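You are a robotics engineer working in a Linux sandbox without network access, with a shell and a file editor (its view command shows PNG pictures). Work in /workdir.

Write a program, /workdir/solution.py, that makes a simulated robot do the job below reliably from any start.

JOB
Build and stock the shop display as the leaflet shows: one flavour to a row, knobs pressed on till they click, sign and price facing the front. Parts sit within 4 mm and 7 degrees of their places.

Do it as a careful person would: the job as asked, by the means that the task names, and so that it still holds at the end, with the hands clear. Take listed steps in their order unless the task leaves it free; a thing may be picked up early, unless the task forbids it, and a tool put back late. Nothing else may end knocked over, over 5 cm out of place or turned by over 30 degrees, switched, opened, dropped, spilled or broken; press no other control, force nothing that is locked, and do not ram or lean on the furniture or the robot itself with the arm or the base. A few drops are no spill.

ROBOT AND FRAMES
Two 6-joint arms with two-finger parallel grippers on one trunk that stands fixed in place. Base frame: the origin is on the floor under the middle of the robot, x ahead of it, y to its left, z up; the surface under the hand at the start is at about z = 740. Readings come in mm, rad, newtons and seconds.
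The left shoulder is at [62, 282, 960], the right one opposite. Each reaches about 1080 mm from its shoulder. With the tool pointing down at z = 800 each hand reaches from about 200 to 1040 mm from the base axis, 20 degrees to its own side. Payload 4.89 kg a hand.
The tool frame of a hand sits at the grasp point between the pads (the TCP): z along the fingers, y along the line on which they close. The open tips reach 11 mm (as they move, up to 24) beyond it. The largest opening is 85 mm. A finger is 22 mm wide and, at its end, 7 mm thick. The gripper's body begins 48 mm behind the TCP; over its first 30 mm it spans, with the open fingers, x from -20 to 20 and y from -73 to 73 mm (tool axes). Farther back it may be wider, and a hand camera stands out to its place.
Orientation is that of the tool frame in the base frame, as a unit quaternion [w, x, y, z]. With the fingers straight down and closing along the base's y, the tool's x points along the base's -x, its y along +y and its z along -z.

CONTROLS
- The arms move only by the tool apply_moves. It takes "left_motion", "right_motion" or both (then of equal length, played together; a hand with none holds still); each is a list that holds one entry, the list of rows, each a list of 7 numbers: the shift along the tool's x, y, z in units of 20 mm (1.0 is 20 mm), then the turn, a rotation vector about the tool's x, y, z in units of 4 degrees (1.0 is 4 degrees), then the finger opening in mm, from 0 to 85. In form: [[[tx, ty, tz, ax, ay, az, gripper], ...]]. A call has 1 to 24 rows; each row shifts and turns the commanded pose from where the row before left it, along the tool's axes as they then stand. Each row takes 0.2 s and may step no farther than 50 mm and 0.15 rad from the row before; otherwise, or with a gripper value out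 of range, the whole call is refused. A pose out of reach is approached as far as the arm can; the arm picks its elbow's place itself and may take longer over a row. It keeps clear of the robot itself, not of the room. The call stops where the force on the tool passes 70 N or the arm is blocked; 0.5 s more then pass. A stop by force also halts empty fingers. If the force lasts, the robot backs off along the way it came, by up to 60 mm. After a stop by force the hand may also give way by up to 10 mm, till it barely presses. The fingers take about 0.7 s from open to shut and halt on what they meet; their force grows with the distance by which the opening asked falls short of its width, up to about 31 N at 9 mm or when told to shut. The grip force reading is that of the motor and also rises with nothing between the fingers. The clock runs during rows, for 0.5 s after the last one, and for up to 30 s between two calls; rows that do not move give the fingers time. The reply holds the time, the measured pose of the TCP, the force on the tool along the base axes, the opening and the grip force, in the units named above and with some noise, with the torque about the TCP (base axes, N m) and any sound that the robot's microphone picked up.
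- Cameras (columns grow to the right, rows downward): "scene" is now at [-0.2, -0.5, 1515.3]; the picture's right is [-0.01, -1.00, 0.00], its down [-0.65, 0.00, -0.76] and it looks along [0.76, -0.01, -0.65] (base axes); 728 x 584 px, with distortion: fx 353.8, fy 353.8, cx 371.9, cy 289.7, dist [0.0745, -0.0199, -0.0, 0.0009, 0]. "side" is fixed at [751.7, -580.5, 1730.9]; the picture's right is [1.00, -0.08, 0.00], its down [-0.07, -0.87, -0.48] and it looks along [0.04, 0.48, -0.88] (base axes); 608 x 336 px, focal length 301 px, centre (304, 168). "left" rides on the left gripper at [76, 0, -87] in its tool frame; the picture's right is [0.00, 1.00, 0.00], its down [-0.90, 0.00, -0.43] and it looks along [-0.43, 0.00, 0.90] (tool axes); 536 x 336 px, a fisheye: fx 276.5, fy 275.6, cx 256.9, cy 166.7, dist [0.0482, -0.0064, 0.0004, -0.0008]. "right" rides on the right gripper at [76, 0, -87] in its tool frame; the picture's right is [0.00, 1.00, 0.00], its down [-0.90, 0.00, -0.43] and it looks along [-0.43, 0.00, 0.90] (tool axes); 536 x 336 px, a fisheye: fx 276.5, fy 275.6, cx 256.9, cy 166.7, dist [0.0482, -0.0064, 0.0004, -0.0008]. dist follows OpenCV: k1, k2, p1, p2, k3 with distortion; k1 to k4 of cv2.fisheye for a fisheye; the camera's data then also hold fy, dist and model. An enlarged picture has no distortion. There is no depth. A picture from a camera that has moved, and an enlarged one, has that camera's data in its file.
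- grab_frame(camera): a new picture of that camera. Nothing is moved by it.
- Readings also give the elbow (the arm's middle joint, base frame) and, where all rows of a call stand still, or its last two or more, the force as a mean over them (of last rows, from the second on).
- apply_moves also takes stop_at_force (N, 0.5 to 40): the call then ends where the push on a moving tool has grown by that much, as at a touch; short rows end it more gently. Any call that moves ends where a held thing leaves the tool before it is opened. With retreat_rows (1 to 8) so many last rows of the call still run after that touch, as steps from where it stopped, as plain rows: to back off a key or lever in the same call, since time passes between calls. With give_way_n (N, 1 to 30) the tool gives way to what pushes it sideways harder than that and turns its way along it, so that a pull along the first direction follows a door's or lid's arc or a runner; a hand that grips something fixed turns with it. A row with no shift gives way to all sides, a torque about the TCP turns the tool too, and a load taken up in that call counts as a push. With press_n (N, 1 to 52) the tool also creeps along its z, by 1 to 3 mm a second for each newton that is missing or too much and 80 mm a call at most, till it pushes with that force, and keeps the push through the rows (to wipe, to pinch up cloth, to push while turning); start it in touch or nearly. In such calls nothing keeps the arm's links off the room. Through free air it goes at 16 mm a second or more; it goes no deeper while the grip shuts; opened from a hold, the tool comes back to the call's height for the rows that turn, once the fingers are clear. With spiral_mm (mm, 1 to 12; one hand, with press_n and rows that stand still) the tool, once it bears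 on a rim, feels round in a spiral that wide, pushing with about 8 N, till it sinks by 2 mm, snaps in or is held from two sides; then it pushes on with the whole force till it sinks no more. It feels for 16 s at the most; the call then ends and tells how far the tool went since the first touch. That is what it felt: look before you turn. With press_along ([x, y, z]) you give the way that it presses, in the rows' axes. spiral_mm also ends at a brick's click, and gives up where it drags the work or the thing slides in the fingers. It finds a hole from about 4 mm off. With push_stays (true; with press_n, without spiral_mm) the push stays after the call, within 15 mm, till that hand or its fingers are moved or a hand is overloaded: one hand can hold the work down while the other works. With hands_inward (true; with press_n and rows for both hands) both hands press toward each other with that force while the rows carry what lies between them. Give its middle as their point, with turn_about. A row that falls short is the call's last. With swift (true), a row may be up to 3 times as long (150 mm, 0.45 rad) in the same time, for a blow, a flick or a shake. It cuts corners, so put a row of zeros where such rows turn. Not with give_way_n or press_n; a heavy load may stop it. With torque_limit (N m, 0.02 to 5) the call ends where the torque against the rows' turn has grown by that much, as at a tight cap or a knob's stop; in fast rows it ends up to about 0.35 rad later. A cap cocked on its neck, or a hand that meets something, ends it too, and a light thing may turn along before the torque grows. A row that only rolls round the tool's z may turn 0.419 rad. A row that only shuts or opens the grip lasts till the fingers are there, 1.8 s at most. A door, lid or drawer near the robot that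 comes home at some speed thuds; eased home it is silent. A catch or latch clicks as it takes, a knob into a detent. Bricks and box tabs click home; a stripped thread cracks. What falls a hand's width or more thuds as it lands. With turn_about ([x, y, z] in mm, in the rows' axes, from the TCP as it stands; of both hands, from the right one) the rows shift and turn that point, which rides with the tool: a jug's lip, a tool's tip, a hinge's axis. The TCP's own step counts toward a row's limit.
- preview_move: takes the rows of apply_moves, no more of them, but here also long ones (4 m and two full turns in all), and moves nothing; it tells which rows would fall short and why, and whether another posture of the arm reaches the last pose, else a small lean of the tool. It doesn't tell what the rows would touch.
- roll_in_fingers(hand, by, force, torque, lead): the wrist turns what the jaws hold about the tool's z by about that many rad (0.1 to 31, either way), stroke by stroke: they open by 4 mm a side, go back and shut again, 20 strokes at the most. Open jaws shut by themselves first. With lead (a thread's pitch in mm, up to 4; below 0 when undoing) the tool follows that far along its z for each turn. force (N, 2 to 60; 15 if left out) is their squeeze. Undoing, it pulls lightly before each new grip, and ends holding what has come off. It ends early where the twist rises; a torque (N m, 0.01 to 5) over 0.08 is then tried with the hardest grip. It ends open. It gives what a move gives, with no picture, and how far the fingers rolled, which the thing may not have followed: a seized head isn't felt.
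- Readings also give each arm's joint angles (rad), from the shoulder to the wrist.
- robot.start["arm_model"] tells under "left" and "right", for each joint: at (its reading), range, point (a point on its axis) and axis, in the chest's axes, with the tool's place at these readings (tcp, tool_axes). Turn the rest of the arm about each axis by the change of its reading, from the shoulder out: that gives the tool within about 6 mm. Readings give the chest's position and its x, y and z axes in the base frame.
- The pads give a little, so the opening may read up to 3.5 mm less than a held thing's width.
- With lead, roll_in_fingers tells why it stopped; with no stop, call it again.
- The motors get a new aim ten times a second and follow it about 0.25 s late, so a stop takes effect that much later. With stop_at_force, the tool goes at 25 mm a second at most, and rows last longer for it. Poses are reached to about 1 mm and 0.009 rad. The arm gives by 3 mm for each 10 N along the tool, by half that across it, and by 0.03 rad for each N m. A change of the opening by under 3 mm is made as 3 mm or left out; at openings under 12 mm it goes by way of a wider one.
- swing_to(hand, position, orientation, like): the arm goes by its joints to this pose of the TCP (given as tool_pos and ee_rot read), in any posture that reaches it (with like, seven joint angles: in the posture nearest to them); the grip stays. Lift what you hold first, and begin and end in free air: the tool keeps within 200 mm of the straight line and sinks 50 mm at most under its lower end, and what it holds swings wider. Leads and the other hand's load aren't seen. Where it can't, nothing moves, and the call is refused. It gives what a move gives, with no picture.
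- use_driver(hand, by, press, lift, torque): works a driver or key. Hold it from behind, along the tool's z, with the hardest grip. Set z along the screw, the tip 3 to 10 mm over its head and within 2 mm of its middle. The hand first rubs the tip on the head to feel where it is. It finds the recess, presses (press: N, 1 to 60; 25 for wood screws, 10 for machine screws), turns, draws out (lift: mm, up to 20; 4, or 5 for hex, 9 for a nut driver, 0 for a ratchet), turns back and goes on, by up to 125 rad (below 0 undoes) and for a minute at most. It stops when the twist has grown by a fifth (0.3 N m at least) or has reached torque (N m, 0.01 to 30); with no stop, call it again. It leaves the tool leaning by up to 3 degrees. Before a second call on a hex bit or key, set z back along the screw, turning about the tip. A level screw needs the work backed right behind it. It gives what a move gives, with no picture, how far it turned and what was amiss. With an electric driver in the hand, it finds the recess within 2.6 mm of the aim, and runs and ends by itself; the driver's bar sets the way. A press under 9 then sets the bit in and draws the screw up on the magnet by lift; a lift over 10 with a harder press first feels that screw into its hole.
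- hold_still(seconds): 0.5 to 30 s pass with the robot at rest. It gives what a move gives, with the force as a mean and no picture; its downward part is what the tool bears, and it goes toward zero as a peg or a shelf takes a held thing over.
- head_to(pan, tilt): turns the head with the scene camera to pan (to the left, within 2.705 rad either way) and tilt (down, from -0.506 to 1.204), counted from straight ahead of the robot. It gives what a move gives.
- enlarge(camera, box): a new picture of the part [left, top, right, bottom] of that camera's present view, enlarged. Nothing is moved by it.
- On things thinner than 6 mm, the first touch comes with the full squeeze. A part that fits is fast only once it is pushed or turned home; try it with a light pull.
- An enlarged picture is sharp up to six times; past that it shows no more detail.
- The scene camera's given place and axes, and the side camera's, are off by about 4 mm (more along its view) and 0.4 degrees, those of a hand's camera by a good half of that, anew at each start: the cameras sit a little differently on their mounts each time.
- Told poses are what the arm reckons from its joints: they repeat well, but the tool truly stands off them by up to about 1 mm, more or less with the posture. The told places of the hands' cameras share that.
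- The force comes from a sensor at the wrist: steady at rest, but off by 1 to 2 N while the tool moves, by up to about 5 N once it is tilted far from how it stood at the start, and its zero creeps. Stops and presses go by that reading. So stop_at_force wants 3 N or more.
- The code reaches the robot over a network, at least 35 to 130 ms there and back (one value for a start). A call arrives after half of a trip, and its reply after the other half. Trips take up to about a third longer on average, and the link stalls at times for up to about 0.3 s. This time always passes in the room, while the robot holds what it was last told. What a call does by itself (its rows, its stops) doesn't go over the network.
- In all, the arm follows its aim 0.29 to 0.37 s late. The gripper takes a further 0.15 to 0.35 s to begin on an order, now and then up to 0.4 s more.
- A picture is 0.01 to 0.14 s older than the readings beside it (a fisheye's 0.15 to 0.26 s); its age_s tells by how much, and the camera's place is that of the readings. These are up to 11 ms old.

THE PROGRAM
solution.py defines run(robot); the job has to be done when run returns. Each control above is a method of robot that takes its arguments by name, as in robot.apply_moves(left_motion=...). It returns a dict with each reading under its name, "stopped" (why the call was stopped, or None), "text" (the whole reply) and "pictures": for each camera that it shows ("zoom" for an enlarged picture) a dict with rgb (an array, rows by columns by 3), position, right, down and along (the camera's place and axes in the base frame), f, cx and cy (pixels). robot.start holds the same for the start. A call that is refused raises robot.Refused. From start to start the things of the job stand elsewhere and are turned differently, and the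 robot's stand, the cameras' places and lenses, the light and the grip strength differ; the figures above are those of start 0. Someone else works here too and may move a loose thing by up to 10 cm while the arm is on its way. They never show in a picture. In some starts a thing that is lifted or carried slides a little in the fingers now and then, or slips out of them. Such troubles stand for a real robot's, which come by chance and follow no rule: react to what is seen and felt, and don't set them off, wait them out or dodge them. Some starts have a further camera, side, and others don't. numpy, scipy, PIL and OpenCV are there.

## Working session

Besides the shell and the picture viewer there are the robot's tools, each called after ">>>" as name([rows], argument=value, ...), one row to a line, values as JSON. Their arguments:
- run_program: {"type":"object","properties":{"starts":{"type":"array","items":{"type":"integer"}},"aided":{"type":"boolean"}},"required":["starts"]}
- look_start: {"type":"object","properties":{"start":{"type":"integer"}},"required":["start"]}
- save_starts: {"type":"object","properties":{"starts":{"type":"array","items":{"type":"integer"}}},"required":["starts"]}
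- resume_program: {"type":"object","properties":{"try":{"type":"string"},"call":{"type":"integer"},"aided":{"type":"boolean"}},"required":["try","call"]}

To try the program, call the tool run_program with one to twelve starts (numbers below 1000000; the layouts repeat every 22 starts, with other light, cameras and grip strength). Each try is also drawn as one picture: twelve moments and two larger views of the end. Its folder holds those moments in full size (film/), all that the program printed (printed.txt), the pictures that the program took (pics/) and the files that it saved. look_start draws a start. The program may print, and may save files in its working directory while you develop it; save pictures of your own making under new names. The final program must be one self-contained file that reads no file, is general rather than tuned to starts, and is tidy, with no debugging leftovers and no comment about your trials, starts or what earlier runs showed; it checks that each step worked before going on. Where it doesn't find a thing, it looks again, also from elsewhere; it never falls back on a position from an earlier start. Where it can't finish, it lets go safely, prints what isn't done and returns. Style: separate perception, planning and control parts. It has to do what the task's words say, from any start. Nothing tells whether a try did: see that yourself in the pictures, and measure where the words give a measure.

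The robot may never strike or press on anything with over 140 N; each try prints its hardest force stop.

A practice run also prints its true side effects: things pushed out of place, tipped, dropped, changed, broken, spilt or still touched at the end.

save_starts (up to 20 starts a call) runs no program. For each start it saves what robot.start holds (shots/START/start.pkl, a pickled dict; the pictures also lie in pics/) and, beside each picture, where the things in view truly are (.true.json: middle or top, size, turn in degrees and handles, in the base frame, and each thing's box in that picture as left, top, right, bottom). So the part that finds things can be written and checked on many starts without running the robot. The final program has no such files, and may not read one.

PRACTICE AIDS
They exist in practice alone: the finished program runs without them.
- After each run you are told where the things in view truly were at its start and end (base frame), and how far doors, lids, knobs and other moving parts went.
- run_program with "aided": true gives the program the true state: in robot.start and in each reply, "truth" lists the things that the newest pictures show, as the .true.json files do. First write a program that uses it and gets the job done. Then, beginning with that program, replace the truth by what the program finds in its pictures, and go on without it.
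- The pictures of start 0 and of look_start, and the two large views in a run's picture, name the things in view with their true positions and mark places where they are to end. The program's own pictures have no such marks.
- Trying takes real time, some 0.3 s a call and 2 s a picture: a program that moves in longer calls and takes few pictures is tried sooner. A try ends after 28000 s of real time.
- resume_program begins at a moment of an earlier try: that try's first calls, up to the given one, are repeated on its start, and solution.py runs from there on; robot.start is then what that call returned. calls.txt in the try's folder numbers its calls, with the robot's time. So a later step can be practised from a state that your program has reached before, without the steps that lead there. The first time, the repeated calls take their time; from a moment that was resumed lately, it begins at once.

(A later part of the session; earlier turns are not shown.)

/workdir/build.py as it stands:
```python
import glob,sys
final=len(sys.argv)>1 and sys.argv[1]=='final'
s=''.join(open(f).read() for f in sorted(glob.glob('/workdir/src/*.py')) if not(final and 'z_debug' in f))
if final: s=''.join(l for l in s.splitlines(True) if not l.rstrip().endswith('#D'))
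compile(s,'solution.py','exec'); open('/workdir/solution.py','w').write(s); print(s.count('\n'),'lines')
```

```bash
cd /workdir && rm -rf /tmp/src_v13 && cp -r src /tmp/src_v13 && python3 build.py final && python3 exp/tidy.py; wc -l solution.py; grep -n "#" solution.py | grep -v "=====" | cut -c1-170; sed -n 1,40p solution.py; python3 -m pyflakes solution.py 2>&1 | head
```

```text
2788 lines
comment? 1855 self.tried = []  # each arm and grip tried since a part was last taken
2788 solution.py
20:# Geometry
240:# Model of the kit.  Each part has its origin in the middle of its underside,
241:# x along its length and its front toward -y.
466:# Model of the robot
516:CAMERA_GUARD = bar((22, 0, -72), (76, 0, -96), 30)  # fills the hollow between palm and camera
584:# Perception: colours
587:# Logs of red over green, of blue over green and of brightness, each relative to the table.
633:        glaring = fits["print"] * (self.smooth[..., 0] > 249)  # wood with its red clipped looks like print
717:# Perception: finding parts by their colours
831:        fallen = rest[2, 2] < 0.5  # then the main colour may be turned away
922:# Perception: exact poses from edges
925:SWELL_DOUBT = 0.6  # pixels by which blur may make all outlines look larger or smaller
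995:    sliver = np.any((apparent > 0.7) & (apparent < 3.5), 0)  # its two edges could be mistaken for each other
1135:# Perception: the cameras, and what is known of the work
1242:        self.upset = False  # whether parts may have fallen
1596:# Planning: grips
1602:# Ways to pinch each kind: x and height of the point between the pads, lowest height that the
1603:# pads may reach down to, width, direction of closing (0 is along the part's y), and cost.
1615:# The same for parts that are fallen or hemmed in: x and height of the point, the axis along
1616:# which the pads close, and width.
1748:# Planning: paths
1773:    ample = 40.0 if load and load[0] is SIGN else 24.0  # the sign can slide far in the fingers and still be held
1827:# Planning: moving the parts and the base
1853:        self.reserved = []  # solids that nothing is to be put into
1855:        self.tried = []  # each arm and grip tried since a part was last taken
1877:        anyhow |= thing.kind is SHELF and astray  # by its sides it would roll out
1933:        heights = (0, -70) if kind is SIGN else (0, 70)  # nothing is to end up under the sign's plate
2120:# Control: the arms
2171:            self.command = self.pose  # at rest in free air the hand is where the robot's own aim is
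2242:# Control: getting about and looking around
2253:        self.dismissed = []  # points that looked odd from afar but held no part
2254:        self.puzzling = []  # points where a part seemed to be but a close look didn't bear it out
2405:# Control: handling the parts
2428:        if thing.kind is SIGN and thing.upright:  # its ends are out of the hand's view
2631:# Control: the job
2637:    PATIENCE = 30  # moves that may pass without one more part in its place
2645:        self.shaken = False  # whether a part has fallen or slid since the display was last looked over
2700:                continue  # its click, or what it carries, vouches for it
2734:            world.places[-1].thing = None  # the sign bars the way, and has to come off again
"""Build and stock the shop display shown on the leaflet.

The robot tunes its cameras on the display's base, finds the parts by their colours and edges,
and draws the base to where both arms reach it.  Then it fits the parts in the leaflet's order.
Each part is looked at before it is taken, over its place and after it is let go.  A part that
has moved or fallen is looked for, stood up and fitted anew.

The file has five parts: geometry, models of the kit and the robot, perception, planning and
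control.  Lengths are in mm and angles in rad; poses are 4 x 4 matrices.
"""
import itertools
from dataclasses import dataclass, replace
from functools import cached_property, lru_cache

import cv2
import numpy as np
from scipy.spatial.transform import Rotation

# ======================================================================================
# Geometry
# ======================================================================================

DEG = np.pi / 180
EX, EY, EZ = np.eye(3)


def first_of(options):
    """The first of the options that is not None, or None."""
    return next(filter(None, options), None)


def make_pose(position=(0, 0, 0), rotation=None):
    pose = np.eye(4)
    pose[:3, 3] = position
    if rotation is not None:
        pose[:3, :3] = rotation
    return pose


def shift(x=0.0, y=0.0, z=0.0):
python3.13: No module named pyflakes
```

```bash
cd /workdir && cat src/f_control.py | cut -c1-150; cat src/z_debug.py; tail -12 solution.py
```

```text
# ======================================================================================
# Control: the arms
# ======================================================================================

class Trouble(Exception):
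    """A step did not go as it should."""


def pose_reading(reply, name):
    rotation = Rotation.from_quat(np.roll(reply[name + "_ee_rot"], -1))
    return make_pose(reply[name + "_tool_pos"], rotation.as_matrix())


class Arm(Kinematics):
    """Drives one arm and keeps its commanded pose, its readings and what it holds."""

    def __init__(self, robot, name):
        super().__init__(name, robot.start)
        self.robot = robot
        self.load = self.hold = self.firm_hold = self.load_width = None
        self.heard_click = False
        self.read(robot.start)
        self.command, self.opening = self.pose, FULL_OPENING

    def read(self, reply):
        self.pose = pose_reading(reply, self.name)
        self.gap = reply[self.name + "_finger_gap"]
        self.force = np.array(reply[self.name + "_wrist_force"])
        self.heard_click |= any(sound in str(reply.get("heard")) for sound in ("snap", "click"))
        if self.load:
            self.load.pose = self.pose @ self.hold

    def solids(self):
        return self.outline(self.pose, min(self.gap, FULL_OPENING))

    def play(self, poses, rest=0, **options):
        """Commands the poses, a row each, and then some rows at rest; returns the last reply."""
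        poses = list(poses)
        poses += (poses[-1:] or [self.command]) * rest
        for first in range(0, len(poses), 24):
            batch = poses[first:first + 24]
            steps = inverse(np.array([self.command] + batch[:-1])) @ np.array(batch)
            rows = np.c_[steps[:, :3, 3] / 20, rotvec_of(steps) / (4 * DEG), np.full(len(batch), self.opening)]
            reply = self.robot.apply_moves(**{self.name + "_motion": [rows.tolist()]}, **options)
            self.read(reply)
            self.command = self.pose if reply["stopped"] or "press_n" in options else batch[-1]
            trace(self, reply, options)  #D
            if self.load and (abs(self.gap - self.load_width) > 4 or "left the tool" in str(reply["stopped"])):
                raise Trouble(f"the {self.load.kind.name} slipped in the fingers")
            if reply["stopped"]:
                break
        error = inverse(self.command) @ self.pose
        if rest > 1 and length(self.force) < 6 and (length(error[:3, 3]) > 3 or length(rotvec_of(error)) > 0.02):
            note("adrift", error[:3, 3], rotvec_of(error) / DEG)  #D
            self.command = self.pose  # at rest in free air the hand is where the robot's own aim is
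        return reply

    def travel(self, waypoints):
        """Goes through free air along the waypoints, easing in and out, and at sharp bends too."""
        fine = np.vstack([self.coordinates(self.command), along_path(waypoints, 3.0, 0.009)])
        ways = np.diff(fine[:, :3], axis=0)
        bends = np.flatnonzero(angle_between(ways[:-1], ways[1:]) > 50 * DEG) + 1
        picks, speed = [0], 0
        for end in [*bends, len(fine) - 1]:
            while left := end - picks[-1]:
                speed = min(speed + 4, 13, int(np.sqrt(6 * left)) + 1, left)
                picks.append(picks[-1] + speed)
        reply = self.play(tool_poses(fine[picks[1:]]), rest=2)
        if reply["stopped"]:
            raise Trouble(f"the {self.name} arm stopped: {reply['stopped']}")

    def glide(self, motion, step, rest=0, **options):
        """Moves the commanded pose by a small motion, given in the base frame, in rows of a given length."""
        start, end = self.command, motion @ self.command
        rotvec, way = rotvec_of(motion), (end - start)[:3, 3]
        count = int(max(length(way) / step, length(rotvec) / 0.04)) + 1
        poses = [shift(*way * part) @ turn(rotvec * part, start[:3, 3]) @ start
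                 for part in np.arange(1, count + 1) / count]
        return self.play(poses, rest, **options)

    def settle(self, goal, marks=((0, 0, 15),), tolerance=0.4, tries=5):
        """Brings marks that ride with the tool to where they are at the goal, going by the readings."""
        marks, wanted = np.array(marks, float), transform(goal, marks)
        for attempt in range(tries):
            error = length(transform(self.pose, marks) - wanted).max()
            if error < tolerance * (1 + 0.25 * attempt):
                break
            motion = goal @ inverse(self.pose)
            if attempt:
                middle = transform(self.pose, marks).mean(0)
                rotvec = rotvec_of(motion) * 0.7 * (len(marks) > 1)
                motion = shift(*0.7 * (wanted.mean(0) - middle)) @ turn(rotvec, middle)
            reply = self.glide(motion, 10.0, rest=1)
            if reply["stopped"]:
                raise Trouble(f"the {self.name} arm stopped: {reply['stopped']}")
        note("settle", attempt, (transform(self.pose, marks) - wanted).ravel())  #D

    def rise(self, height, step=12.0):
        level = self.command[2, 3] + height
        for _ in range(2):
            if abs(level - self.command[2, 3]) > 3:
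                self.glide(shift(z=level - self.command[2, 3]), step, rest=2)

    def feel_down(self, depth, force, step=2.5):
        """Goes straight down, but no farther than to a touch; tells whether it touched."""
        return bool(self.glide(shift(z=-depth), step, rest=2, stop_at_force=force)["stopped"])

    def press_down(self, force, **options):
        return self.play([], rest=8, press_n=force, press_along=(-self.pose[2, :3]).tolist(), **options)

    def set_fingers(self, opening):
        opening, before = float(np.clip(opening, 0, FULL_OPENING)), self.opening
        self.opening = opening
        if opening != before:
            self.play([], rest=3)

    def take(self, thing, hold):
        self.load, self.hold, self.firm_hold, self.load_width = thing, hold, hold, self.gap
        thing.pose = self.pose @ hold

    def let_go(self, opening):
        self.load = None
        self.set_fingers(opening)


# development only
import pickle as _pickle
_D = dict(job=None, clock=0.0, n=0, file=None)
def _fmt(a):
    try: return _fmt0(a)
    except Exception: return str(a)
def _guarded(run):
    def wrapped(robot):
        try: run(robot)
        except Exception:
            import traceback; text = traceback.format_exc(); note("CRASH", text)
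            raise SystemExit("CRASH " + " | ".join(text.splitlines()[-4:])[:300])
    return wrapped
def _fmt0(a):
    if isinstance(a, (float, np.floating)): return "%.2f" % a
    if isinstance(a, (np.ndarray, tuple)): return "[" + " ".join("%.1f" % v if abs(v) > 0.3 or isinstance(a, np.ndarray) else "%.3f" % v for v in np.ravel(a)) + "]"
    return str(a)
def note(*a):
    with open("log.txt", "a") as f: f.write("%.0f " % _D["clock"] + " ".join(_fmt(x) for x in a) + "\n")
def delta(frame, a, b):
    d = inverse(frame) @ b @ inverse(a) @ frame
    return np.r_[d[:3, 3], rotvec_of(d) / DEG]
import time as _time
_T0 = _time.time()
def trace(arm, reply, options):
    if reply["clock"] > 2600 or _time.time() - _T0 > 2400: raise SystemExit("watchdog")
    _D["clock"] = reply["clock"]; _D["n"] += 1
    extra = {k: v for k, v in reply.items() if not k.startswith(("left", "right", "chest", "head", "stopped")) and k not in ("text", "clock", "pictures", "stopped", "truth")}
    with open("moves.txt", "a") as f:
        f.write("#%d %.1f %s %s %s gap %.1f F %s T %s %s %s %s\n" % (_D["n"], reply["clock"], arm.name[0], _fmt(arm.pose[:3, 3]), _fmt(arm.pose[:3, 3] - arm.command[:3, 3]), arm.gap, _fmt(arm.force), reply[arm.name + "_wrist_torque"], options or "", (reply["stopped"] or "")[:75], extra or ""))
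    if extra or (reply["stopped"] and "stop_at_force" not in options): note("REPLY", reply["stopped"], extra)
def start_notes(job): _D["job"] = job
def snapshot(view):
    _D["n"] += 1; w = _D["job"].world
    note("pic", _D["n"], view.camera)
    with open("snaps.pkl", "ab") as f:
        _pickle.dump(dict(n=_D["n"], camera=view.camera, jpg=cv2.imencode(".jpg", view.rgb[..., ::-1], [1, 95])[1], pose=view.pose, f=view.focal, c=view.centre, tone=view.tone,
                          arms=[(a.name, a.pose, a.gap) for a in _D["job"].arms], table=w.table, held=w.things.index(w.held) if w.held in w.things else None,
                          fitted=[w.things.index(p.thing) if p.thing else None for p in w.places], things=[(t.kind.name, t.pose) for t in w.things]), f)
class Faulty:
    """Practice only: lets go of a carried part in mid-air, as a slip would."""
    def __init__(self, robot, chances):
        self.robot, self.chances, self.force = robot, dict(chances), False
        self.rng = np.random.default_rng(int(abs(sum(robot.start["left_tool_pos"]) * 1000)) + int(robot.start["pictures"]["scene"]["rgb"].sum() % 100000))
    def __getattr__(self, name): return getattr(self.robot, name)
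    def apply_moves(self, **kw):
        job = _D["job"]; key = next(k for k in kw if k.endswith("_motion")); rows = kw[key][0]
        arm = next(a for a in job.arms if key.startswith(a.name))
        moving = sum(any(abs(v) > 1e-6 for v in r[:6]) for r in rows)
        if arm.load and len(kw) == 1 and moving >= 6 and rows[0][6] == 0:
            name = arm.load.kind.name; chance = self.chances.get(name, self.chances.get(name.split()[-1], 0))
            if self.force or self.rng.random() < chance:
                for k in (name, name.split()[-1]):
                    if k in self.chances: self.chances[k] *= 0.5
                k = max(moving - 4, 2) if self.force else int(self.rng.integers(2, moving))
                rows = [r[:6] + [0.0 if i < k else min(arm.load_width + 14, 85)] for i, r in enumerate(rows[:k + 3])]
                self.robot.apply_moves(**{key: [rows]})
                reply = dict(self.robot.apply_moves(**{key: [[[0.0] * 7] * 3]}))
                reply["stopped"] = "injected: the held thing left the tool"
                note("INJECTED", name, reply[arm.name + "_tool_pos"])
                return reply
        return self.robot.apply_moves(**kw)
run = _guarded(run)
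        undone += [place.name + " not heard to click" for place in places
                   if place.kind is KNOB and place.thing and not place.clicked]
        if undone or not self.checked:
            print("Not done:", ", ".join(undone) or "the last check", f"(last trouble: {reason})")
        else:
            print("The display is built and stocked.")


def run(robot):
    job = Job(robot)
    job.work()
    job.finish()
```

```bash
cd /workdir && cp solution.py final_v2.py && md5sum solution.py && df -h /workdir | tail -1
```

```text
c09f3c8404b27ef460bac11095784ce8  solution.py
/dev/vda        252G   19G   63G  23% /
```

>>> run_program(starts=[330,331,332,333,334,335,336,337,338,339,340,341], aided=false)

```text
start 330: the program ran to its end; ended at 1010 s after 515 calls; force stops 0; side effects: none; picture: runs/041_start330/film.png
truly, at the start (base frame, mm): display base middle [860.0, -65.0, 756.0], turned -93.0 degrees; short post middle [609.0, -262.0, 764.0], turned -99.0 degrees; short post middle [1018.0, -171.0, 764.0], turned -148.0 degrees; display shelf middle [680.0, -355.0, 746.0], turned -89.0 degrees; tall post middle [869.0, -440.0, 781.0], turned 147.0 degrees; tall post middle [891.0, -366.0, 781.0], turned -108.0 degrees; display shelf middle [776.0, -361.0, 746.0], turned -86.0 degrees; header sign middle [947.0, -375.0, 797.0], turned -92.0 degrees; price block middle [669.0, -16.0, 756.0], turned 70.0 degrees; spiral cracker tub middle [888.0, 437.0, 766.0], turned 31.0 degrees; spiral cracker tub middle [613.0, 275.0, 766.0], turned 61.0 degrees; spiral cracker tub middle [831.0, 184.0, 766.0], turned 97.0 degrees; macaroni tub middle [792.0, 319.0, 766.0], turned -37.0 degrees; macaroni tub middle [713.0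, 450.0, 766.0], turned 62.0 degrees; macaroni tub middle [970.0, 218.0, 766.0], turned -119.0 degrees; cheese stick tub middle [959.0, 129.0, 766.0], turned 70.0 degrees
truly, at the end (base frame, mm): display base middle [761.0, -67.0, 756.0], turned -93.0 degrees; short post middle [771.0, -186.0, 784.0], turned -91.0 degrees; short post middle [781.0, 50.0, 784.0], turned -129.0 degrees; display shelf middle [843.0, -71.0, 826.0], turned 87.0 degrees; tall post middle [836.0, -189.0, 801.0], turned 165.0 degrees; tall post middle [847.0, 47.0, 801.0], turned -71.0 degrees; display shelf middle [776.0, -67.0, 792.0], turned 87.0 degrees; header sign middle [842.0, -71.0, 889.0], turned -93.0 degrees; price block middle [664.0, -63.0, 768.0], turned -92.0 degrees; spiral cracker tub middle [713.0, 3.0, 778.0], turned -11.0 degrees; spiral cracker tub middle [710.0, -64.0, 778.0], turned 19.0 degrees; spiral cracker tub middle [707.0, -132.0, 778.0], turned 94.0 degrees; macaroni tub middle [776.0, -68.0, 816.0], turned -10.0 degrees; macaroni tub middle [779.0, 0.0, 816.0], turned 78.0 degrees; macaroni tub middle [772.0, -134.0, 816.0], turned -142.0 degrees; cheese stick tub middle [839.0, -138.0, 850.0], turned 57.0 degrees
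The display is built and stocked.

start 331: the program ran to its end; ended at 961 s after 527 calls; force stops 0; side effects: none; picture: runs/041_start331/film.png
truly, at the start (base frame, mm): display base middle [825.0, -140.0, 756.0], turned -91.0 degrees; short post middle [1036.0, -349.0, 764.0], turned 151.0 degrees; short post middle [766.0, -686.0, 764.0], turned 56.0 degrees; display shelf middle [660.0, -562.0, 746.0], turned -87.0 degrees; tall post middle [840.0, -367.0, 781.0], turned 38.0 degrees; tall post middle [834.0, -427.0, 781.0], turned -142.0 degrees; display shelf middle [760.0, -461.0, 746.0], turned -87.0 degrees; header sign middle [956.0, -445.0, 797.0], turned -79.0 degrees; price block middle [628.0, 192.0, 756.0], turned 91.0 degrees; spiral cracker tub middle [956.0, 346.0, 766.0], turned 104.0 degrees; spiral cracker tub middle [714.0, 245.0, 766.0], turned -111.0 degrees; spiral cracker tub middle [900.0, 210.0, 766.0], turned 159.0 degrees; macaroni tub middle [995.0, -3.0, 766.0], turned 92.0 degrees; macaroni tub middle [737.0, 63.0, 766.0], turned -27.0 degrees; macaroni tub middle [657.0, -104.0, 766.0], turned -53.0 degrees; cheese stick tub middle [994.0, 257.0, 766.0], turned 72.0 degrees
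truly, at the end (base frame, mm): display base middle [765.0, -111.0, 756.0], turned -91.0 degrees; short post middle [782.0, 7.0, 784.0], turned -149.0 degrees; short post middle [778.0, -230.0, 784.0], turned 92.0 degrees; display shelf middle [846.0, -113.0, 826.0], turned 89.0 degrees; tall post middle [848.0, 5.0, 801.0], turned 97.0 degrees; tall post middle [843.0, -231.0, 801.0], turned -123.0 degrees; display shelf middle [781.0, -112.0, 792.0], turned 89.0 degrees; header sign middle [846.0, -112.0, 889.0], turned -91.0 degrees; price block middle [667.0, -109.0, 768.0], turned -91.0 degrees; spiral cracker tub middle [714.0, -42.0, 778.0], turned 132.0 degrees; spiral cracker tub middle [713.0, -178.0, 778.0], turned -124.0 degrees; spiral cracker tub middle [714.0, -110.0, 778.0], turned 127.0 degrees; macaroni tub middle [781.0, -111.0, 816.0], turned 80.0 degrees; macaroni tub middle [779.0, -179.0, 816.0], turned -69.0 degrees; macaroni tub middle [783.0, -44.0, 816.0], turned -105.0 degrees; cheese stick tub middle [846.0, -112.0, 850.0], turned 10.0 degrees
The display is built and stocked.

start 332: the program ran to its end; ended at 1156 s after 584 calls; force stops 0; side effects: none; picture: runs/041_start332/film.png
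truly, at the start (base frame, mm): display base middle [840.0, -150.0, 756.0], turned -90.0 degrees; short post middle [832.0, -339.0, 764.0], turned -147.0 degrees; short post middle [1085.0, -369.0, 764.0], turned -118.0 degrees; display shelf middle [679.0, -480.0, 746.0], turned -91.0 degrees; tall post middle [882.0, -396.0, 781.0], turned -79.0 degrees; tall post middle [600.0, -411.0, 781.0], turned 80.0 degrees; display shelf middle [817.0, -586.0, 746.0], turned -113.0 degrees; header sign middle [950.0, -461.0, 797.0], turned -84.0 degrees; price block middle [678.0, -134.0, 756.0], turned -85.0 degrees; spiral cracker tub middle [933.0, 58.0, 766.0], turned -47.0 degrees; spiral cracker tub middle [940.0, 150.0, 766.0], turned -56.0 degrees; spiral cracker tub middle [668.0, -34.0, 766.0], turned 158.0 degrees; macaroni tub middle [794.0, 239.0, 766.0], turned 89.0 degrees; macaroni tub middle [701.0, 357.0, 766.0], turned 77.0 degrees; macaroni tub middle [901.0, 284.0, 766.0], turned 45.0 degrees; cheese stick tub middle [672.0, 78.0, 766.0], turned 164.0 degrees
truly, at the end (base frame, mm): display base middle [729.0, -136.0, 756.0], turned -90.0 degrees; short post middle [744.0, -18.0, 784.0], turned -117.0 degrees; short post middle [744.0, -254.0, 784.0], turned 153.0 degrees; display shelf middle [744.0, -137.0, 792.0], turned 90.0 degrees; tall post middle [810.0, -17.0, 801.0], turned -50.0 degrees; tall post middle [810.0, -254.0, 801.0], turned 90.0 degrees; display shelf middle [811.0, -136.0, 826.0], turned -90.0 degrees; header sign middle [810.0, -136.0, 889.0], turned -90.0 degrees; price block middle [632.0, -136.0, 768.0], turned -90.0 degrees; spiral cracker tub middle [677.0, -136.0, 778.0], turned -57.0 degrees; spiral cracker tub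 middle [678.0, -68.0, 778.0], turned -15.0 degrees; spiral cracker tub middle [678.0, -204.0, 778.0], turned 147.0 degrees; macaroni tub middle [744.0, -204.0, 816.0], turned 69.0 degrees; macaroni tub middle [744.0, -69.0, 816.0], turned 35.0 degrees; macaroni tub middle [744.0, -138.0, 816.0], turned 75.0 degrees; cheese stick tub middle [810.0, -136.0, 850.0], turned -176.0 degrees
The display is built and stocked.

start 333: the program ran to its end; ended at 1145 s after 590 calls; force stops 0; side effects: none; picture: runs/041_start333/film.png
truly, at the start (base frame, mm): display base middle [865.0, -125.0, 756.0], turned 1.0 degrees; short post middle [913.0, -344.0, 764.0], turned -27.0 degrees; short post middle [815.0, -667.0, 764.0], turned -49.0 degrees; display shelf middle [670.0, -530.0, 746.0], turned -97.0 degrees; tall post middle [852.0, -392.0, 781.0], turned 100.0 degrees; tall post middle [914.0, -535.0, 781.0], turned 58.0 degrees; display shelf middle [775.0, -455.0, 746.0], turned -91.0 degrees; header sign middle [985.0, -492.0, 797.0], turned -95.0 degrees; price block middle [663.0, -81.0, 756.0], turned -160.0 degrees; spiral cracker tub middle [735.0, 155.0, 766.0], turned 15.0 degrees; spiral cracker tub middle [920.0, 171.0, 766.0], turned -92.0 degrees; spiral cracker tub middle [746.0, 266.0, 766.0], turned 102.0 degrees; macaroni tub middle [975.0, 353.0, 766.0], turned -16.0 degrees; macaroni tub middle [1020.0, 230.0, 766.0], turned 24.0 degrees; macaroni tub middle [755.0, 52.0, 766.0], turned -39.0 degrees; cheese stick tub middle [930.0, 59.0, 766.0], turned -59.0 degrees
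truly, at the end (base frame, mm): display base middle [747.0, -124.0, 756.0], turned -81.0 degrees; short post middle [744.0, -5.0, 784.0], turned -8.0 degrees; short post middle [780.0, -238.0, 784.0], turned -20.0 degrees; display shelf middle [827.0, -111.0, 826.0], turned 99.0 degrees; tall post middle [808.0, 5.0, 801.0], turned 129.0 degrees; tall post middle [845.0, -228.0, 801.0], turned 77.0 degrees; display shelf middle [761.0, -121.0, 792.0], turned 99.0 degrees; header sign middle [827.0, -111.0, 889.0], turned -81.0 degrees; price block middle [651.0, -139.0, 768.0], turned -81.0 degrees; spiral cracker tub middle [707.0, -198.0, 778.0], turned -6.0 degrees; spiral cracker tub middle [696.0, -133.0, 778.0], turned -43.0 degrees; spiral cracker tub middle [685.0, -65.0, 778.0], turned 81.0 degrees; macaroni tub middle [751.0, -55.0, 816.0], turned 23.0 degrees; macaroni tub middle [760.0, -121.0, 816.0], turned 2.0 degrees; macaroni tub middle [771.0, -189.0, 816.0], turned -71.0 degrees; cheese stick tub middle [838.0, -177.0, 850.0], turned -90.0 degrees
The display is built and stocked.

start 334: the program ran to its end; ended at 1107 s after 583 calls; force stops 0; side effects: none; picture: runs/041_start334/film.png
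truly, at the start (base frame, mm): display base middle [851.0, -55.0, 756.0], turned -90.0 degrees; short post middle [642.0, -58.0, 764.0], turned 66.0 degrees; short post middle [1048.0, -385.0, 764.0], turned -154.0 degrees; display shelf middle [665.0, -363.0, 746.0], turned -94.0 degrees; tall post middle [919.0, -260.0, 781.0], turned -59.0 degrees; tall post middle [870.0, -382.0, 781.0], turned 120.0 degrees; display shelf middle [787.0, -350.0, 746.0], turned -90.0 degrees; header sign middle [967.0, -376.0, 797.0], turned -89.0 degrees; price block middle [621.0, 114.0, 756.0], turned -116.0 degrees; spiral cracker tub middle [876.0, 310.0, 766.0], turned 169.0 degrees; spiral cracker tub middle [720.0, 307.0, 766.0], turned -5.0 degrees; spiral cracker tub middle [802.0, 168.0, 766.0], turned -114.0 degrees; macaroni tub middle [693.0, 91.0, 766.0], turned 176.0 degrees; macaroni tub middle [973.0, 345.0, 766.0], turned -43.0 degrees; macaroni tub middle [718.0, 202.0, 766.0], turned -117.0 degrees; cheese stick tub middle [919.0, 227.0, 766.0], turned 134.0 degrees
truly, at the end (base frame, mm): display base middle [752.0, -57.0, 756.0], turned -90.0 degrees; short post middle [766.0, 62.0, 784.0], turned 96.0 degrees; short post middle [768.0, -174.0, 784.0], turned -145.0 degrees; display shelf middle [833.0, -56.0, 826.0], turned 90.0 degrees; tall post middle [832.0, 62.0, 801.0], turned -39.0 degrees; tall post middle [833.0, -174.0, 801.0], turned 141.0 degrees; display shelf middle [767.0, -56.0, 792.0], turned 91.0 degrees; header sign middle [832.0, -56.0, 889.0], turned -90.0 degrees; price block middle [655.0, -57.0, 768.0], turned -90.0 degrees; spiral cracker tub middle [700.0, 11.0, 778.0], turned 140.0 degrees; spiral cracker tub middle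 [701.0, -57.0, 778.0], turned -35.0 degrees; spiral cracker tub middle [701.0, -126.0, 778.0], turned -113.0 degrees; macaroni tub middle [766.0, 12.0, 816.0], turned 156.0 degrees; macaroni tub middle [767.0, -56.0, 816.0], turned -12.0 degrees; macaroni tub middle [767.0, -124.0, 816.0], turned -115.0 degrees; cheese stick tub middle [833.0, -124.0, 850.0], turned 105.0 degrees
The display is built and stocked.

start 335: the program ran to its end; ended at 1376 s after 731 calls; force stops 0; side effects: none; picture: runs/041_start335/film.png
truly, at the start (base frame, mm): display base middle [877.0, -136.0, 756.0], turned -94.0 degrees; short post middle [626.0, -331.0, 764.0], turned -163.0 degrees; short post middle [870.0, -377.0, 764.0], turned -157.0 degrees; display shelf middle [686.0, -489.0, 746.0], turned -90.0 degrees; tall post middle [870.0, -452.0, 781.0], turned -164.0 degrees; tall post middle [784.0, -696.0, 781.0], turned 10.0 degrees; display shelf middle [771.0, -461.0, 746.0], turned -91.0 degrees; header sign middle [1037.0, -457.0, 797.0], turned -85.0 degrees; price block middle [659.0, -158.0, 756.0], turned -168.0 degrees; spiral cracker tub middle [973.0, 116.0, 766.0], turned 38.0 degrees; spiral cracker tub middle [657.0, 366.0, 766.0], turned -127.0 degrees; spiral cracker tub middle [819.0, 65.0, 766.0], turned -127.0 degrees; macaroni tub middle [855.0, 217.0, 766.0], turned 75.0 degrees; macaroni tub middle [683.0, 132.0, 766.0], turned -58.0 degrees; macaroni tub middle [664.0, 257.0, 766.0], turned 134.0 degrees; cheese stick tub middle [708.0, 19.0, 766.0], turned -88.0 degrees
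truly, at the end (base frame, mm): display base middle [738.0, -104.0, 756.0], turned -94.0 degrees; short post middle [762.0, 13.0, 784.0], turned -138.0 degrees; short post middle [744.0, -223.0, 784.0], turned -141.0 degrees; display shelf middle [818.0, -110.0, 826.0], turned 85.0 degrees; tall post middle [828.0, 7.0, 801.0], turned -79.0 degrees; tall post middle [809.0, -228.0, 801.0], turned 94.0 degrees; display shelf middle [754.0, -105.0, 792.0], turned 85.0 degrees; header sign middle [818.0, -110.0, 889.0], turned -94.0 degrees; price block middle [642.0, -96.0, 768.0], turned -94.0 degrees; spiral cracker tub middle [686.0, -100.0, 778.0], turned 85.0 degrees; spiral cracker tub middle [692.0, -33.0, 778.0], turned -170.0 degrees; spiral cracker tub middle [681.0, -168.0, 778.0], turned -61.0 degrees; macaroni tub middle [753.0, -105.0, 816.0], turned 50.0 degrees; macaroni tub middle [749.0, -173.0, 816.0], turned -82.0 degrees; macaroni tub middle [759.0, -38.0, 816.0], turned 100.0 degrees; cheese stick tub middle [818.0, -110.0, 850.0], turned -62.0 degrees
The display is built and stocked.

start 336: the program ran to its end; ended at 1087 s after 574 calls; force stops 0; side effects: none; picture: runs/041_start336/film.png
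truly, at the start (base frame, mm): display base middle [870.0, -9.0, 756.0], turned -85.0 degrees; short post middle [1075.0, -279.0, 764.0], turned 17.0 degrees; short post middle [669.0, -270.0, 764.0], turned 137.0 degrees; display shelf middle [731.0, -327.0, 746.0], turned -90.0 degrees; tall post middle [930.0, -471.0, 781.0], turned -114.0 degrees; tall post middle [961.0, -327.0, 781.0], turned 178.0 degrees; display shelf middle [847.0, -313.0, 746.0], turned -95.0 degrees; header sign middle [1006.0, -356.0, 797.0], turned -89.0 degrees; price block middle [689.0, 135.0, 756.0], turned 72.0 degrees; spiral cracker tub middle [808.0, 206.0, 766.0], turned -164.0 degrees; spiral cracker tub middle [714.0, 440.0, 766.0], turned -55.0 degrees; spiral cracker tub middle [1066.0, 352.0, 766.0], turned 81.0 degrees; macaroni tub middle [966.0, 362.0, 766.0], turned -30.0 degrees; macaroni tub middle [869.0, 406.0, 766.0], turned 57.0 degrees; macaroni tub middle [719.0, 269.0, 766.0], turned 129.0 degrees; cheese stick tub middle [929.0, 229.0, 766.0], turned 170.0 degrees
truly, at the end (base frame, mm): display base middle [779.0, -22.0, 756.0], turned -89.0 degrees; short post middle [797.0, -139.0, 784.0], turned 19.0 degrees; short post middle [791.0, 97.0, 784.0], turned 170.0 degrees; display shelf middle [860.0, -20.0, 826.0], turned 91.0 degrees; tall post middle [863.0, -138.0, 801.0], turned -93.0 degrees; tall post middle [857.0, 98.0, 801.0], turned -151.0 degrees; display shelf middle [794.0, -21.0, 792.0], turned -88.0 degrees; header sign middle [860.0, -19.0, 889.0], turned -89.0 degrees; price block middle [682.0, -23.0, 768.0], turned -89.0 degrees; spiral cracker tub middle [730.0, -91.0, 778.0], turned -163.0 degrees; spiral cracker tub middle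 [728.0, -24.0, 778.0], turned -33.0 degrees; spiral cracker tub middle [725.0, 46.0, 778.0], turned 52.0 degrees; macaroni tub middle [794.0, -21.0, 816.0], turned 3.0 degrees; macaroni tub middle [791.0, 48.0, 816.0], turned 9.0 degrees; macaroni tub middle [796.0, -88.0, 816.0], turned 119.0 degrees; cheese stick tub middle [861.0, -87.0, 850.0], turned 142.0 degrees
The display is built and stocked.

start 337: the program ran to its end; ended at 1155 s after 567 calls; force stops 0; side effects: none; picture: runs/041_start337/film.png
truly, at the start (base frame, mm): display base middle [840.0, -150.0, 756.0], turned -90.0 degrees; short post middle [886.0, -572.0, 764.0], turned -87.0 degrees; short post middle [804.0, -374.0, 764.0], turned 63.0 degrees; display shelf middle [658.0, -495.0, 746.0], turned -85.0 degrees; tall post middle [1021.0, -359.0, 781.0], turned -50.0 degrees; tall post middle [1107.0, -414.0, 781.0], turned -19.0 degrees; display shelf middle [807.0, -565.0, 746.0], turned -92.0 degrees; header sign middle [948.0, -485.0, 797.0], turned -94.0 degrees; price block middle [671.0, -125.0, 756.0], turned 120.0 degrees; spiral cracker tub middle [855.0, 139.0, 766.0], turned -40.0 degrees; spiral cracker tub middle [674.0, -20.0, 766.0], turned -78.0 degrees; spiral cracker tub middle [944.0, 68.0, 766.0], turned -82.0 degrees; macaroni tub middle [894.0, 261.0, 766.0], turned -100.0 degrees; macaroni tub middle [660.0, 125.0, 766.0], turned 25.0 degrees; macaroni tub middle [734.0, 348.0, 766.0], turned 128.0 degrees; cheese stick tub middle [1052.0, 225.0, 766.0], turned 96.0 degrees
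truly, at the end (base frame, mm): display base middle [754.0, -67.0, 756.0], turned -93.0 degrees; short post middle [764.0, -185.0, 784.0], turned -60.0 degrees; short post middle [775.0, 50.0, 784.0], turned 94.0 degrees; display shelf middle [769.0, -68.0, 792.0], turned 88.0 degrees; tall post middle [840.0, 47.0, 801.0], turned 18.0 degrees; tall post middle [830.0, -188.0, 801.0], turned 90.0 degrees; display shelf middle [835.0, -70.0, 826.0], turned 88.0 degrees; header sign middle [835.0, -70.0, 889.0], turned -92.0 degrees; price block middle [657.0, -62.0, 768.0], turned -93.0 degrees; spiral cracker tub middle [703.0, -65.0, 778.0], turned 27.0 degrees; spiral cracker tub middle [700.0, -132.0, 778.0], turned -81.0 degrees; spiral cracker tub middle [705.0, 3.0, 778.0], turned -95.0 degrees; macaroni tub middle [770.0, -67.0, 816.0], turned -73.0 degrees; macaroni tub middle [767.0, -136.0, 816.0], turned 18.0 degrees; macaroni tub middle [773.0, 0.0, 816.0], turned 85.0 degrees; cheese stick tub middle [835.0, -69.0, 850.0], turned 44.0 degrees
The display is built and stocked.

start 338: the program ran to its end; ended at 1169 s after 605 calls; force stops 0; side effects: none; picture: runs/041_start338/film.png
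truly, at the start (base frame, mm): display base middle [881.0, -46.0, 756.0], turned -91.0 degrees; short post middle [673.0, 18.0, 764.0], turned 33.0 degrees; short post middle [837.0, -250.0, 764.0], turned -155.0 degrees; display shelf middle [670.0, -348.0, 746.0], turned -93.0 degrees; tall post middle [891.0, -501.0, 781.0], turned -13.0 degrees; tall post middle [917.0, -311.0, 781.0], turned 89.0 degrees; display shelf middle [767.0, -366.0, 746.0], turned -94.0 degrees; header sign middle [1029.0, -359.0, 797.0], turned -122.0 degrees; price block middle [717.0, 89.0, 756.0], turned -90.0 degrees; spiral cracker tub middle [1034.0, 332.0, 766.0], turned 10.0 degrees; spiral cracker tub middle [637.0, 319.0, 766.0], turned 97.0 degrees; spiral cracker tub middle [814.0, 216.0, 766.0], turned -97.0 degrees; macaroni tub middle [938.0, 244.0, 766.0], turned -174.0 degrees; macaroni tub middle [822.0, 465.0, 766.0], turned 42.0 degrees; macaroni tub middle [690.0, 199.0, 766.0], turned -134.0 degrees; cheese stick tub middle [902.0, 159.0, 766.0], turned -147.0 degrees
truly, at the end (base frame, mm): display base middle [762.0, -62.0, 756.0], turned -91.0 degrees; short post middle [780.0, 57.0, 784.0], turned 31.0 degrees; short post middle [775.0, -180.0, 784.0], turned -171.0 degrees; display shelf middle [844.0, -63.0, 826.0], turned 89.0 degrees; tall post middle [841.0, -181.0, 801.0], turned 5.0 degrees; tall post middle [845.0, 54.0, 801.0], turned 118.0 degrees; display shelf middle [777.0, -61.0, 792.0], turned 89.0 degrees; header sign middle [843.0, -63.0, 889.0], turned -91.0 degrees; price block middle [665.0, -60.0, 768.0], turned -91.0 degrees; spiral cracker tub middle [711.0, 8.0, 778.0], turned -22.0 degrees; spiral cracker tub middle [712.0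, -61.0, 778.0], turned 127.0 degrees; spiral cracker tub middle [710.0, -128.0, 778.0], turned -99.0 degrees; macaroni tub middle [777.0, -61.0, 816.0], turned -145.0 degrees; macaroni tub middle [778.0, 7.0, 816.0], turned -10.0 degrees; macaroni tub middle [775.0, -130.0, 816.0], turned -145.0 degrees; cheese stick tub middle [842.0, -130.0, 850.0], turned -168.0 degrees
The display is built and stocked.

start 339: the program ran to its end; ended at 1098 s after 562 calls; force stops 0; side effects: none; picture: runs/041_start339/film.png
truly, at the start (base frame, mm): display base middle [846.0, -97.0, 756.0], turned -86.0 degrees; short post middle [1000.0, -545.0, 764.0], turned -119.0 degrees; short post middle [858.0, -378.0, 764.0], turned 107.0 degrees; display shelf middle [672.0, -454.0, 746.0], turned -81.0 degrees; tall post middle [1043.0, -416.0, 781.0], turned -128.0 degrees; tall post middle [853.0, -298.0, 781.0], turned -77.0 degrees; display shelf middle [773.0, -416.0, 746.0], turned -93.0 degrees; header sign middle [929.0, -449.0, 797.0], turned -92.0 degrees; price block middle [663.0, -90.0, 756.0], turned -14.0 degrees; spiral cracker tub middle [1005.0, 164.0, 766.0], turned -178.0 degrees; spiral cracker tub middle [885.0, 208.0, 766.0], turned -139.0 degrees; spiral cracker tub middle [807.0, 121.0, 766.0], turned 20.0 degrees; macaroni tub middle [664.0, 378.0, 766.0], turned 100.0 degrees; macaroni tub middle [681.0, 198.0, 766.0], turned -79.0 degrees; macaroni tub middle [623.0, 102.0, 766.0], turned -113.0 degrees; cheese stick tub middle [797.0, 274.0, 766.0], turned 130.0 degrees
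truly, at the end (base frame, mm): display base middle [758.0, -85.0, 756.0], turned -86.0 degrees; short post middle [781.0, -202.0, 784.0], turned -96.0 degrees; short post middle [765.0, 33.0, 784.0], turned 141.0 degrees; display shelf middle [839.0, -79.0, 826.0], turned 94.0 degrees; tall post middle [847.0, -197.0, 801.0], turned -24.0 degrees; tall post middle [830.0, 38.0, 801.0], turned -52.0 degrees; display shelf middle [773.0, -84.0, 792.0], turned 94.0 degrees; header sign middle [838.0, -79.0, 889.0], turned -86.0 degrees; price block middle [661.0, -91.0, 768.0], turned -86.0 degrees; spiral cracker tub middle [701.0, -20.0, 778.0], turned 166.0 degrees; spiral cracker tub middle [706.0, -89.0, 778.0], turned -95.0 degrees; spiral cracker tub middle [711.0, -157.0, 778.0], turned 42.0 degrees; macaroni tub middle [769.0, -17.0, 816.0], turned 64.0 degrees; macaroni tub middle [773.0, -84.0, 816.0], turned -85.0 degrees; macaroni tub middle [778.0, -153.0, 816.0], turned -109.0 degrees; cheese stick tub middle [839.0, -78.0, 850.0], turned 75.0 degrees
The display is built and stocked.

start 340: the program ran to its end; ended at 1125 s after 601 calls; force stops 0; side effects: none; picture: runs/041_start340/film.png
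truly, at the start (base frame, mm): display base middle [823.0, -124.0, 756.0], turned -89.0 degrees; short post middle [1085.0, -361.0, 764.0], turned -101.0 degrees; short post middle [1066.0, -307.0, 764.0], turned -3.0 degrees; display shelf middle [677.0, -497.0, 746.0], turned -89.0 degrees; tall post middle [855.0, -678.0, 781.0], turned 89.0 degrees; tall post middle [991.0, -214.0, 781.0], turned -154.0 degrees; display shelf middle [868.0, -457.0, 746.0], turned -84.0 degrees; header sign middle [960.0, -437.0, 797.0], turned -90.0 degrees; price block middle [653.0, -43.0, 756.0], turned -156.0 degrees; spiral cracker tub middle [755.0, 384.0, 766.0], turned -32.0 degrees; spiral cracker tub middle [717.0, 261.0, 766.0], turned -99.0 degrees; spiral cracker tub middle [646.0, 155.0, 766.0], turned 117.0 degrees; macaroni tub middle [981.0, 182.0, 766.0], turned 145.0 degrees; macaroni tub middle [630.0, 266.0, 766.0], turned 164.0 degrees; macaroni tub middle [886.0, 182.0, 766.0], turned -124.0 degrees; cheese stick tub middle [910.0, 91.0, 766.0], turned -26.0 degrees
truly, at the end (base frame, mm): display base middle [754.0, -81.0, 756.0], turned -90.0 degrees; short post middle [768.0, 37.0, 784.0], turned 166.0 degrees; short post middle [769.0, -199.0, 784.0], turned -26.0 degrees; display shelf middle [835.0, -80.0, 826.0], turned 90.0 degrees; tall post middle [835.0, -198.0, 801.0], turned 129.0 degrees; tall post middle [834.0, 37.0, 801.0], turned -145.0 degrees; display shelf middle [768.0, -81.0, 792.0], turned 90.0 degrees; header sign middle [835.0, -81.0, 889.0], turned -89.0 degrees; price block middle [657.0, -82.0, 768.0], turned -90.0 degrees; spiral cracker tub middle [702.0, -14.0, 778.0], turned -75.0 degrees; spiral cracker tub middle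 [703.0, -80.0, 778.0], turned 140.0 degrees; spiral cracker tub middle [703.0, -149.0, 778.0], turned 87.0 degrees; macaroni tub middle [768.0, -80.0, 816.0], turned 114.0 degrees; macaroni tub middle [767.0, -12.0, 816.0], turned 123.0 degrees; macaroni tub middle [768.0, -148.0, 816.0], turned -133.0 degrees; cheese stick tub middle [836.0, -147.0, 850.0], turned -56.0 degrees
The display is built and stocked.

start 341: the program ran to its end; ended at 1007 s after 517 calls; force stops 0; side effects: none; picture: runs/041_start341/film.png
truly, at the start (base frame, mm): display base middle [879.0, -45.0, 756.0], turned -88.0 degrees; short post middle [884.0, -257.0, 764.0], turned 164.0 degrees; short post middle [836.0, -269.0, 764.0], turned -101.0 degrees; display shelf middle [666.0, -459.0, 746.0], turned -94.0 degrees; tall post middle [889.0, -394.0, 781.0], turned -74.0 degrees; tall post middle [862.0, -339.0, 781.0], turned -64.0 degrees; display shelf middle [770.0, -374.0, 746.0], turned -91.0 degrees; header sign middle [970.0, -333.0, 797.0], turned -101.0 degrees; price block middle [694.0, 36.0, 756.0], turned -31.0 degrees; spiral cracker tub middle [879.0, 470.0, 766.0], turned -65.0 degrees; spiral cracker tub middle [645.0, 434.0, 766.0], turned -9.0 degrees; spiral cracker tub middle [981.0, 206.0, 766.0], turned 90.0 degrees; macaroni tub middle [910.0, 143.0, 766.0], turned 89.0 degrees; macaroni tub middle [848.0, 241.0, 766.0], turned 71.0 degrees; macaroni tub middle [752.0, 427.0, 766.0], turned -23.0 degrees; cheese stick tub middle [1020.0, 332.0, 766.0], turned 141.0 degrees
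truly, at the end (base frame, mm): display base middle [739.0, -28.0, 756.0], turned -89.0 degrees; short post middle [757.0, -146.0, 784.0], turned 176.0 degrees; short post middle [752.0, 90.0, 784.0], turned -70.0 degrees; display shelf middle [820.0, -26.0, 826.0], turned 91.0 degrees; tall post middle [823.0, -144.0, 801.0], turned -53.0 degrees; tall post middle [817.0, 92.0, 801.0], turned -22.0 degrees; display shelf middle [754.0, -28.0, 792.0], turned 91.0 degrees; header sign middle [820.0, -26.0, 889.0], turned -89.0 degrees; price block middle [642.0, -30.0, 768.0], turned -88.0 degrees; spiral cracker tub middle [687.0, 38.0, 778.0], turned -105.0 degrees; spiral cracker tub middle [687.0, -30.0, 778.0], turned 13.0 degrees; spiral cracker tub middle [689.0, -97.0, 778.0], turned 91.0 degrees; macaroni tub middle [755.0, -96.0, 816.0], turned 81.0 degrees; macaroni tub middle [754.0, -28.0, 816.0], turned 102.0 degrees; macaroni tub middle [752.0, 40.0, 816.0], turned -61.0 degrees; cheese stick tub middle [818.0, 43.0, 850.0], turned 93.0 degrees
The display is built and stocked.
```

```bash
cd /workdir && ls runs/041_start330 runs/041_start330/film && ls runs/041_start330/pics | tail -4 && head -20 runs/041_start330/calls.txt | cut -c1-220 && cat exp/zm.py && ls exp && grep -n "def leaflet_steps" -A40 src/b_kit.py
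```

```text
runs/041_start330:
calls.txt
film
film.png
pics
printed.txt
solution.py

runs/041_start330/film:
00_0s.png
01_51s.png
02_87s.png
03_114s.png
04_165s.png
05_235s.png
06_332s.png
07_459s.png
08_643s.png
09_760s.png
10_891s.png
11_1010s.png
566_zoom.json
566_zoom.png
568_zoom.json
568_zoom.png
1 4.2 s apply_moves
2 8.3 s apply_moves
3 8.4 s enlarge
4 8.5 s enlarge
5 8.7 s enlarge
6 20.6 s apply_moves
7 22.1 s apply_moves
8 22.2 s enlarge
9 26.0 s apply_moves
10 26.1 s enlarge
11 29.9 s apply_moves
12 30.0 s enlarge
13 35.5 s apply_moves
14 36.9 s apply_moves
15 42.5 s apply_moves
16 43.5 s apply_moves
17 43.6 s enlarge
18 47.2 s apply_moves
19 47.2 s enlarge
20 50.9 s apply_moves
import sys,cv2,numpy as np
from mont import mont
d=sys.argv[1]; ims=[]
for n in sys.argv[4:]:
    im=cv2.imread(f'runs/{d}/pics/{int(n):03d}_zoom.png'); cv2.putText(im,n,(5,25),0,0.9,(0,0,255),2); ims.append(im)
mont(ims,'/workdir/pics/m.png',int(sys.argv[2]),int(sys.argv[3]))
agree.py
b321.py
b321b.py
b321c.py
base.py
calib.py
clip.py
clip2.py
colours.py
crops.py
dbg1.py
dbg254.py
drops.py
expo.py
fallen.py
fallsim.py
faulty.py
faulty2.py
faulty3.py
gather.py
glare.py
grid.py
hand.py
idcollect.py
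idnone.py
idreplay.py
idsets.py
jobsim.py
knobcrop.py
leaf.py
lineup.py
mkworlds.py
moved.py
perch.py
plansim.py
pock.py
pricedata.py
pricelabel.py
priceshow.py
pricetest.py
probe.py
redo.py
reid.py
scatter.py
seatstats.py
shelfplan.py
side.py
signpath.py
skip.py
slips.py
stats.py
t1.py
tidy.py
tones.py
tones2.py
tones3.py
topview.py
watch.py
wtest.py
zm.py
166:def leaflet_steps():
167-    """The places in the display, grouped by the leaflet's steps from the second on."""
168-    sides = (("left", -PEG_X), ("right", PEG_X))
169-    middle, top = BASE_HEIGHT + SHORT_HEIGHT, BASE_HEIGHT + TALL_HEIGHT
170-    stub = PIN_LENGTH - SHELF_HEIGHT
171-
172-    def posts(kind, y):
173-        return [Place(f"{side} {kind.name}", kind, shift(x, y, BASE_HEIGHT), PEG_LENGTH) for side, x in sides]
174-
175-    def row(kind, y, level, *supports):
176-        return [Place(f"{side} {kind.name}", kind, shift(x, y, level - POCKET_DEPTH), POCKET_DEPTH, supports)
177-                for side, x in zip(("left", "middle", "right"), POCKET_XS)][::-1]
178-
179-    tall, short = posts(TALL_POST, BACK_ROW), posts(SHORT_POST, MIDDLE_ROW)
180-    middle_shelf = Place("middle shelf", SHELF, shift(0, MIDDLE_ROW, middle), PIN_LENGTH, tuple(short))
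181-    top_shelf = Place("top shelf", SHELF, shift(0, BACK_ROW, top), PIN_LENGTH, tuple(tall))
182-    knobs = [Place(f"{side} knob", KNOB, shift(x, MIDDLE_ROW, middle + SHELF_HEIGHT), stub, (under,))
183-             for (side, x), under in zip(sides, short)]
184-    return [tall + short,
185-            [middle_shelf, top_shelf],
186-            knobs,
187-            row(YELLOW_TUB, BACK_ROW, top + SHELF_HEIGHT, top_shelf),
188-            row(RED_TUB, MIDDLE_ROW, middle + SHELF_HEIGHT, middle_shelf),
189-            row(BROWN_TUB, BASE_ROW, BASE_HEIGHT),
190-            [Place("price block", PRICE, shift(0, SLOT_ROW, BASE_HEIGHT - POCKET_DEPTH), POCKET_DEPTH),
191-             Place("header sign", SIGN, shift(0, BACK_ROW, top + SHELF_HEIGHT), stub, tuple(tall))]]
192-
193-
194-def equivalents(kind, pose, count=36):
195-    """The poses in which a kind looks the same as in the given one."""
196-    angles = np.arange(0, 2 * np.pi - 1e-6, kind.period or 2 * np.pi / count)
197-    return pose @ resting(np.c_[np.zeros((len(angles), 2)), angles], shift(z=-TABLE))
198-
199-
200-def on_table(pose):
201-    """The pose of a thing that stands on the table, from one that is a little off in height or tilt."""
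202-    return shift(*pose[:2, 3], TABLE) @ turn(EZ * yaw_of(pose))
203-
204-
205-def rest_of(pose):
206-    """The way in which a thing rests: its pose, taken to the origin."""
```

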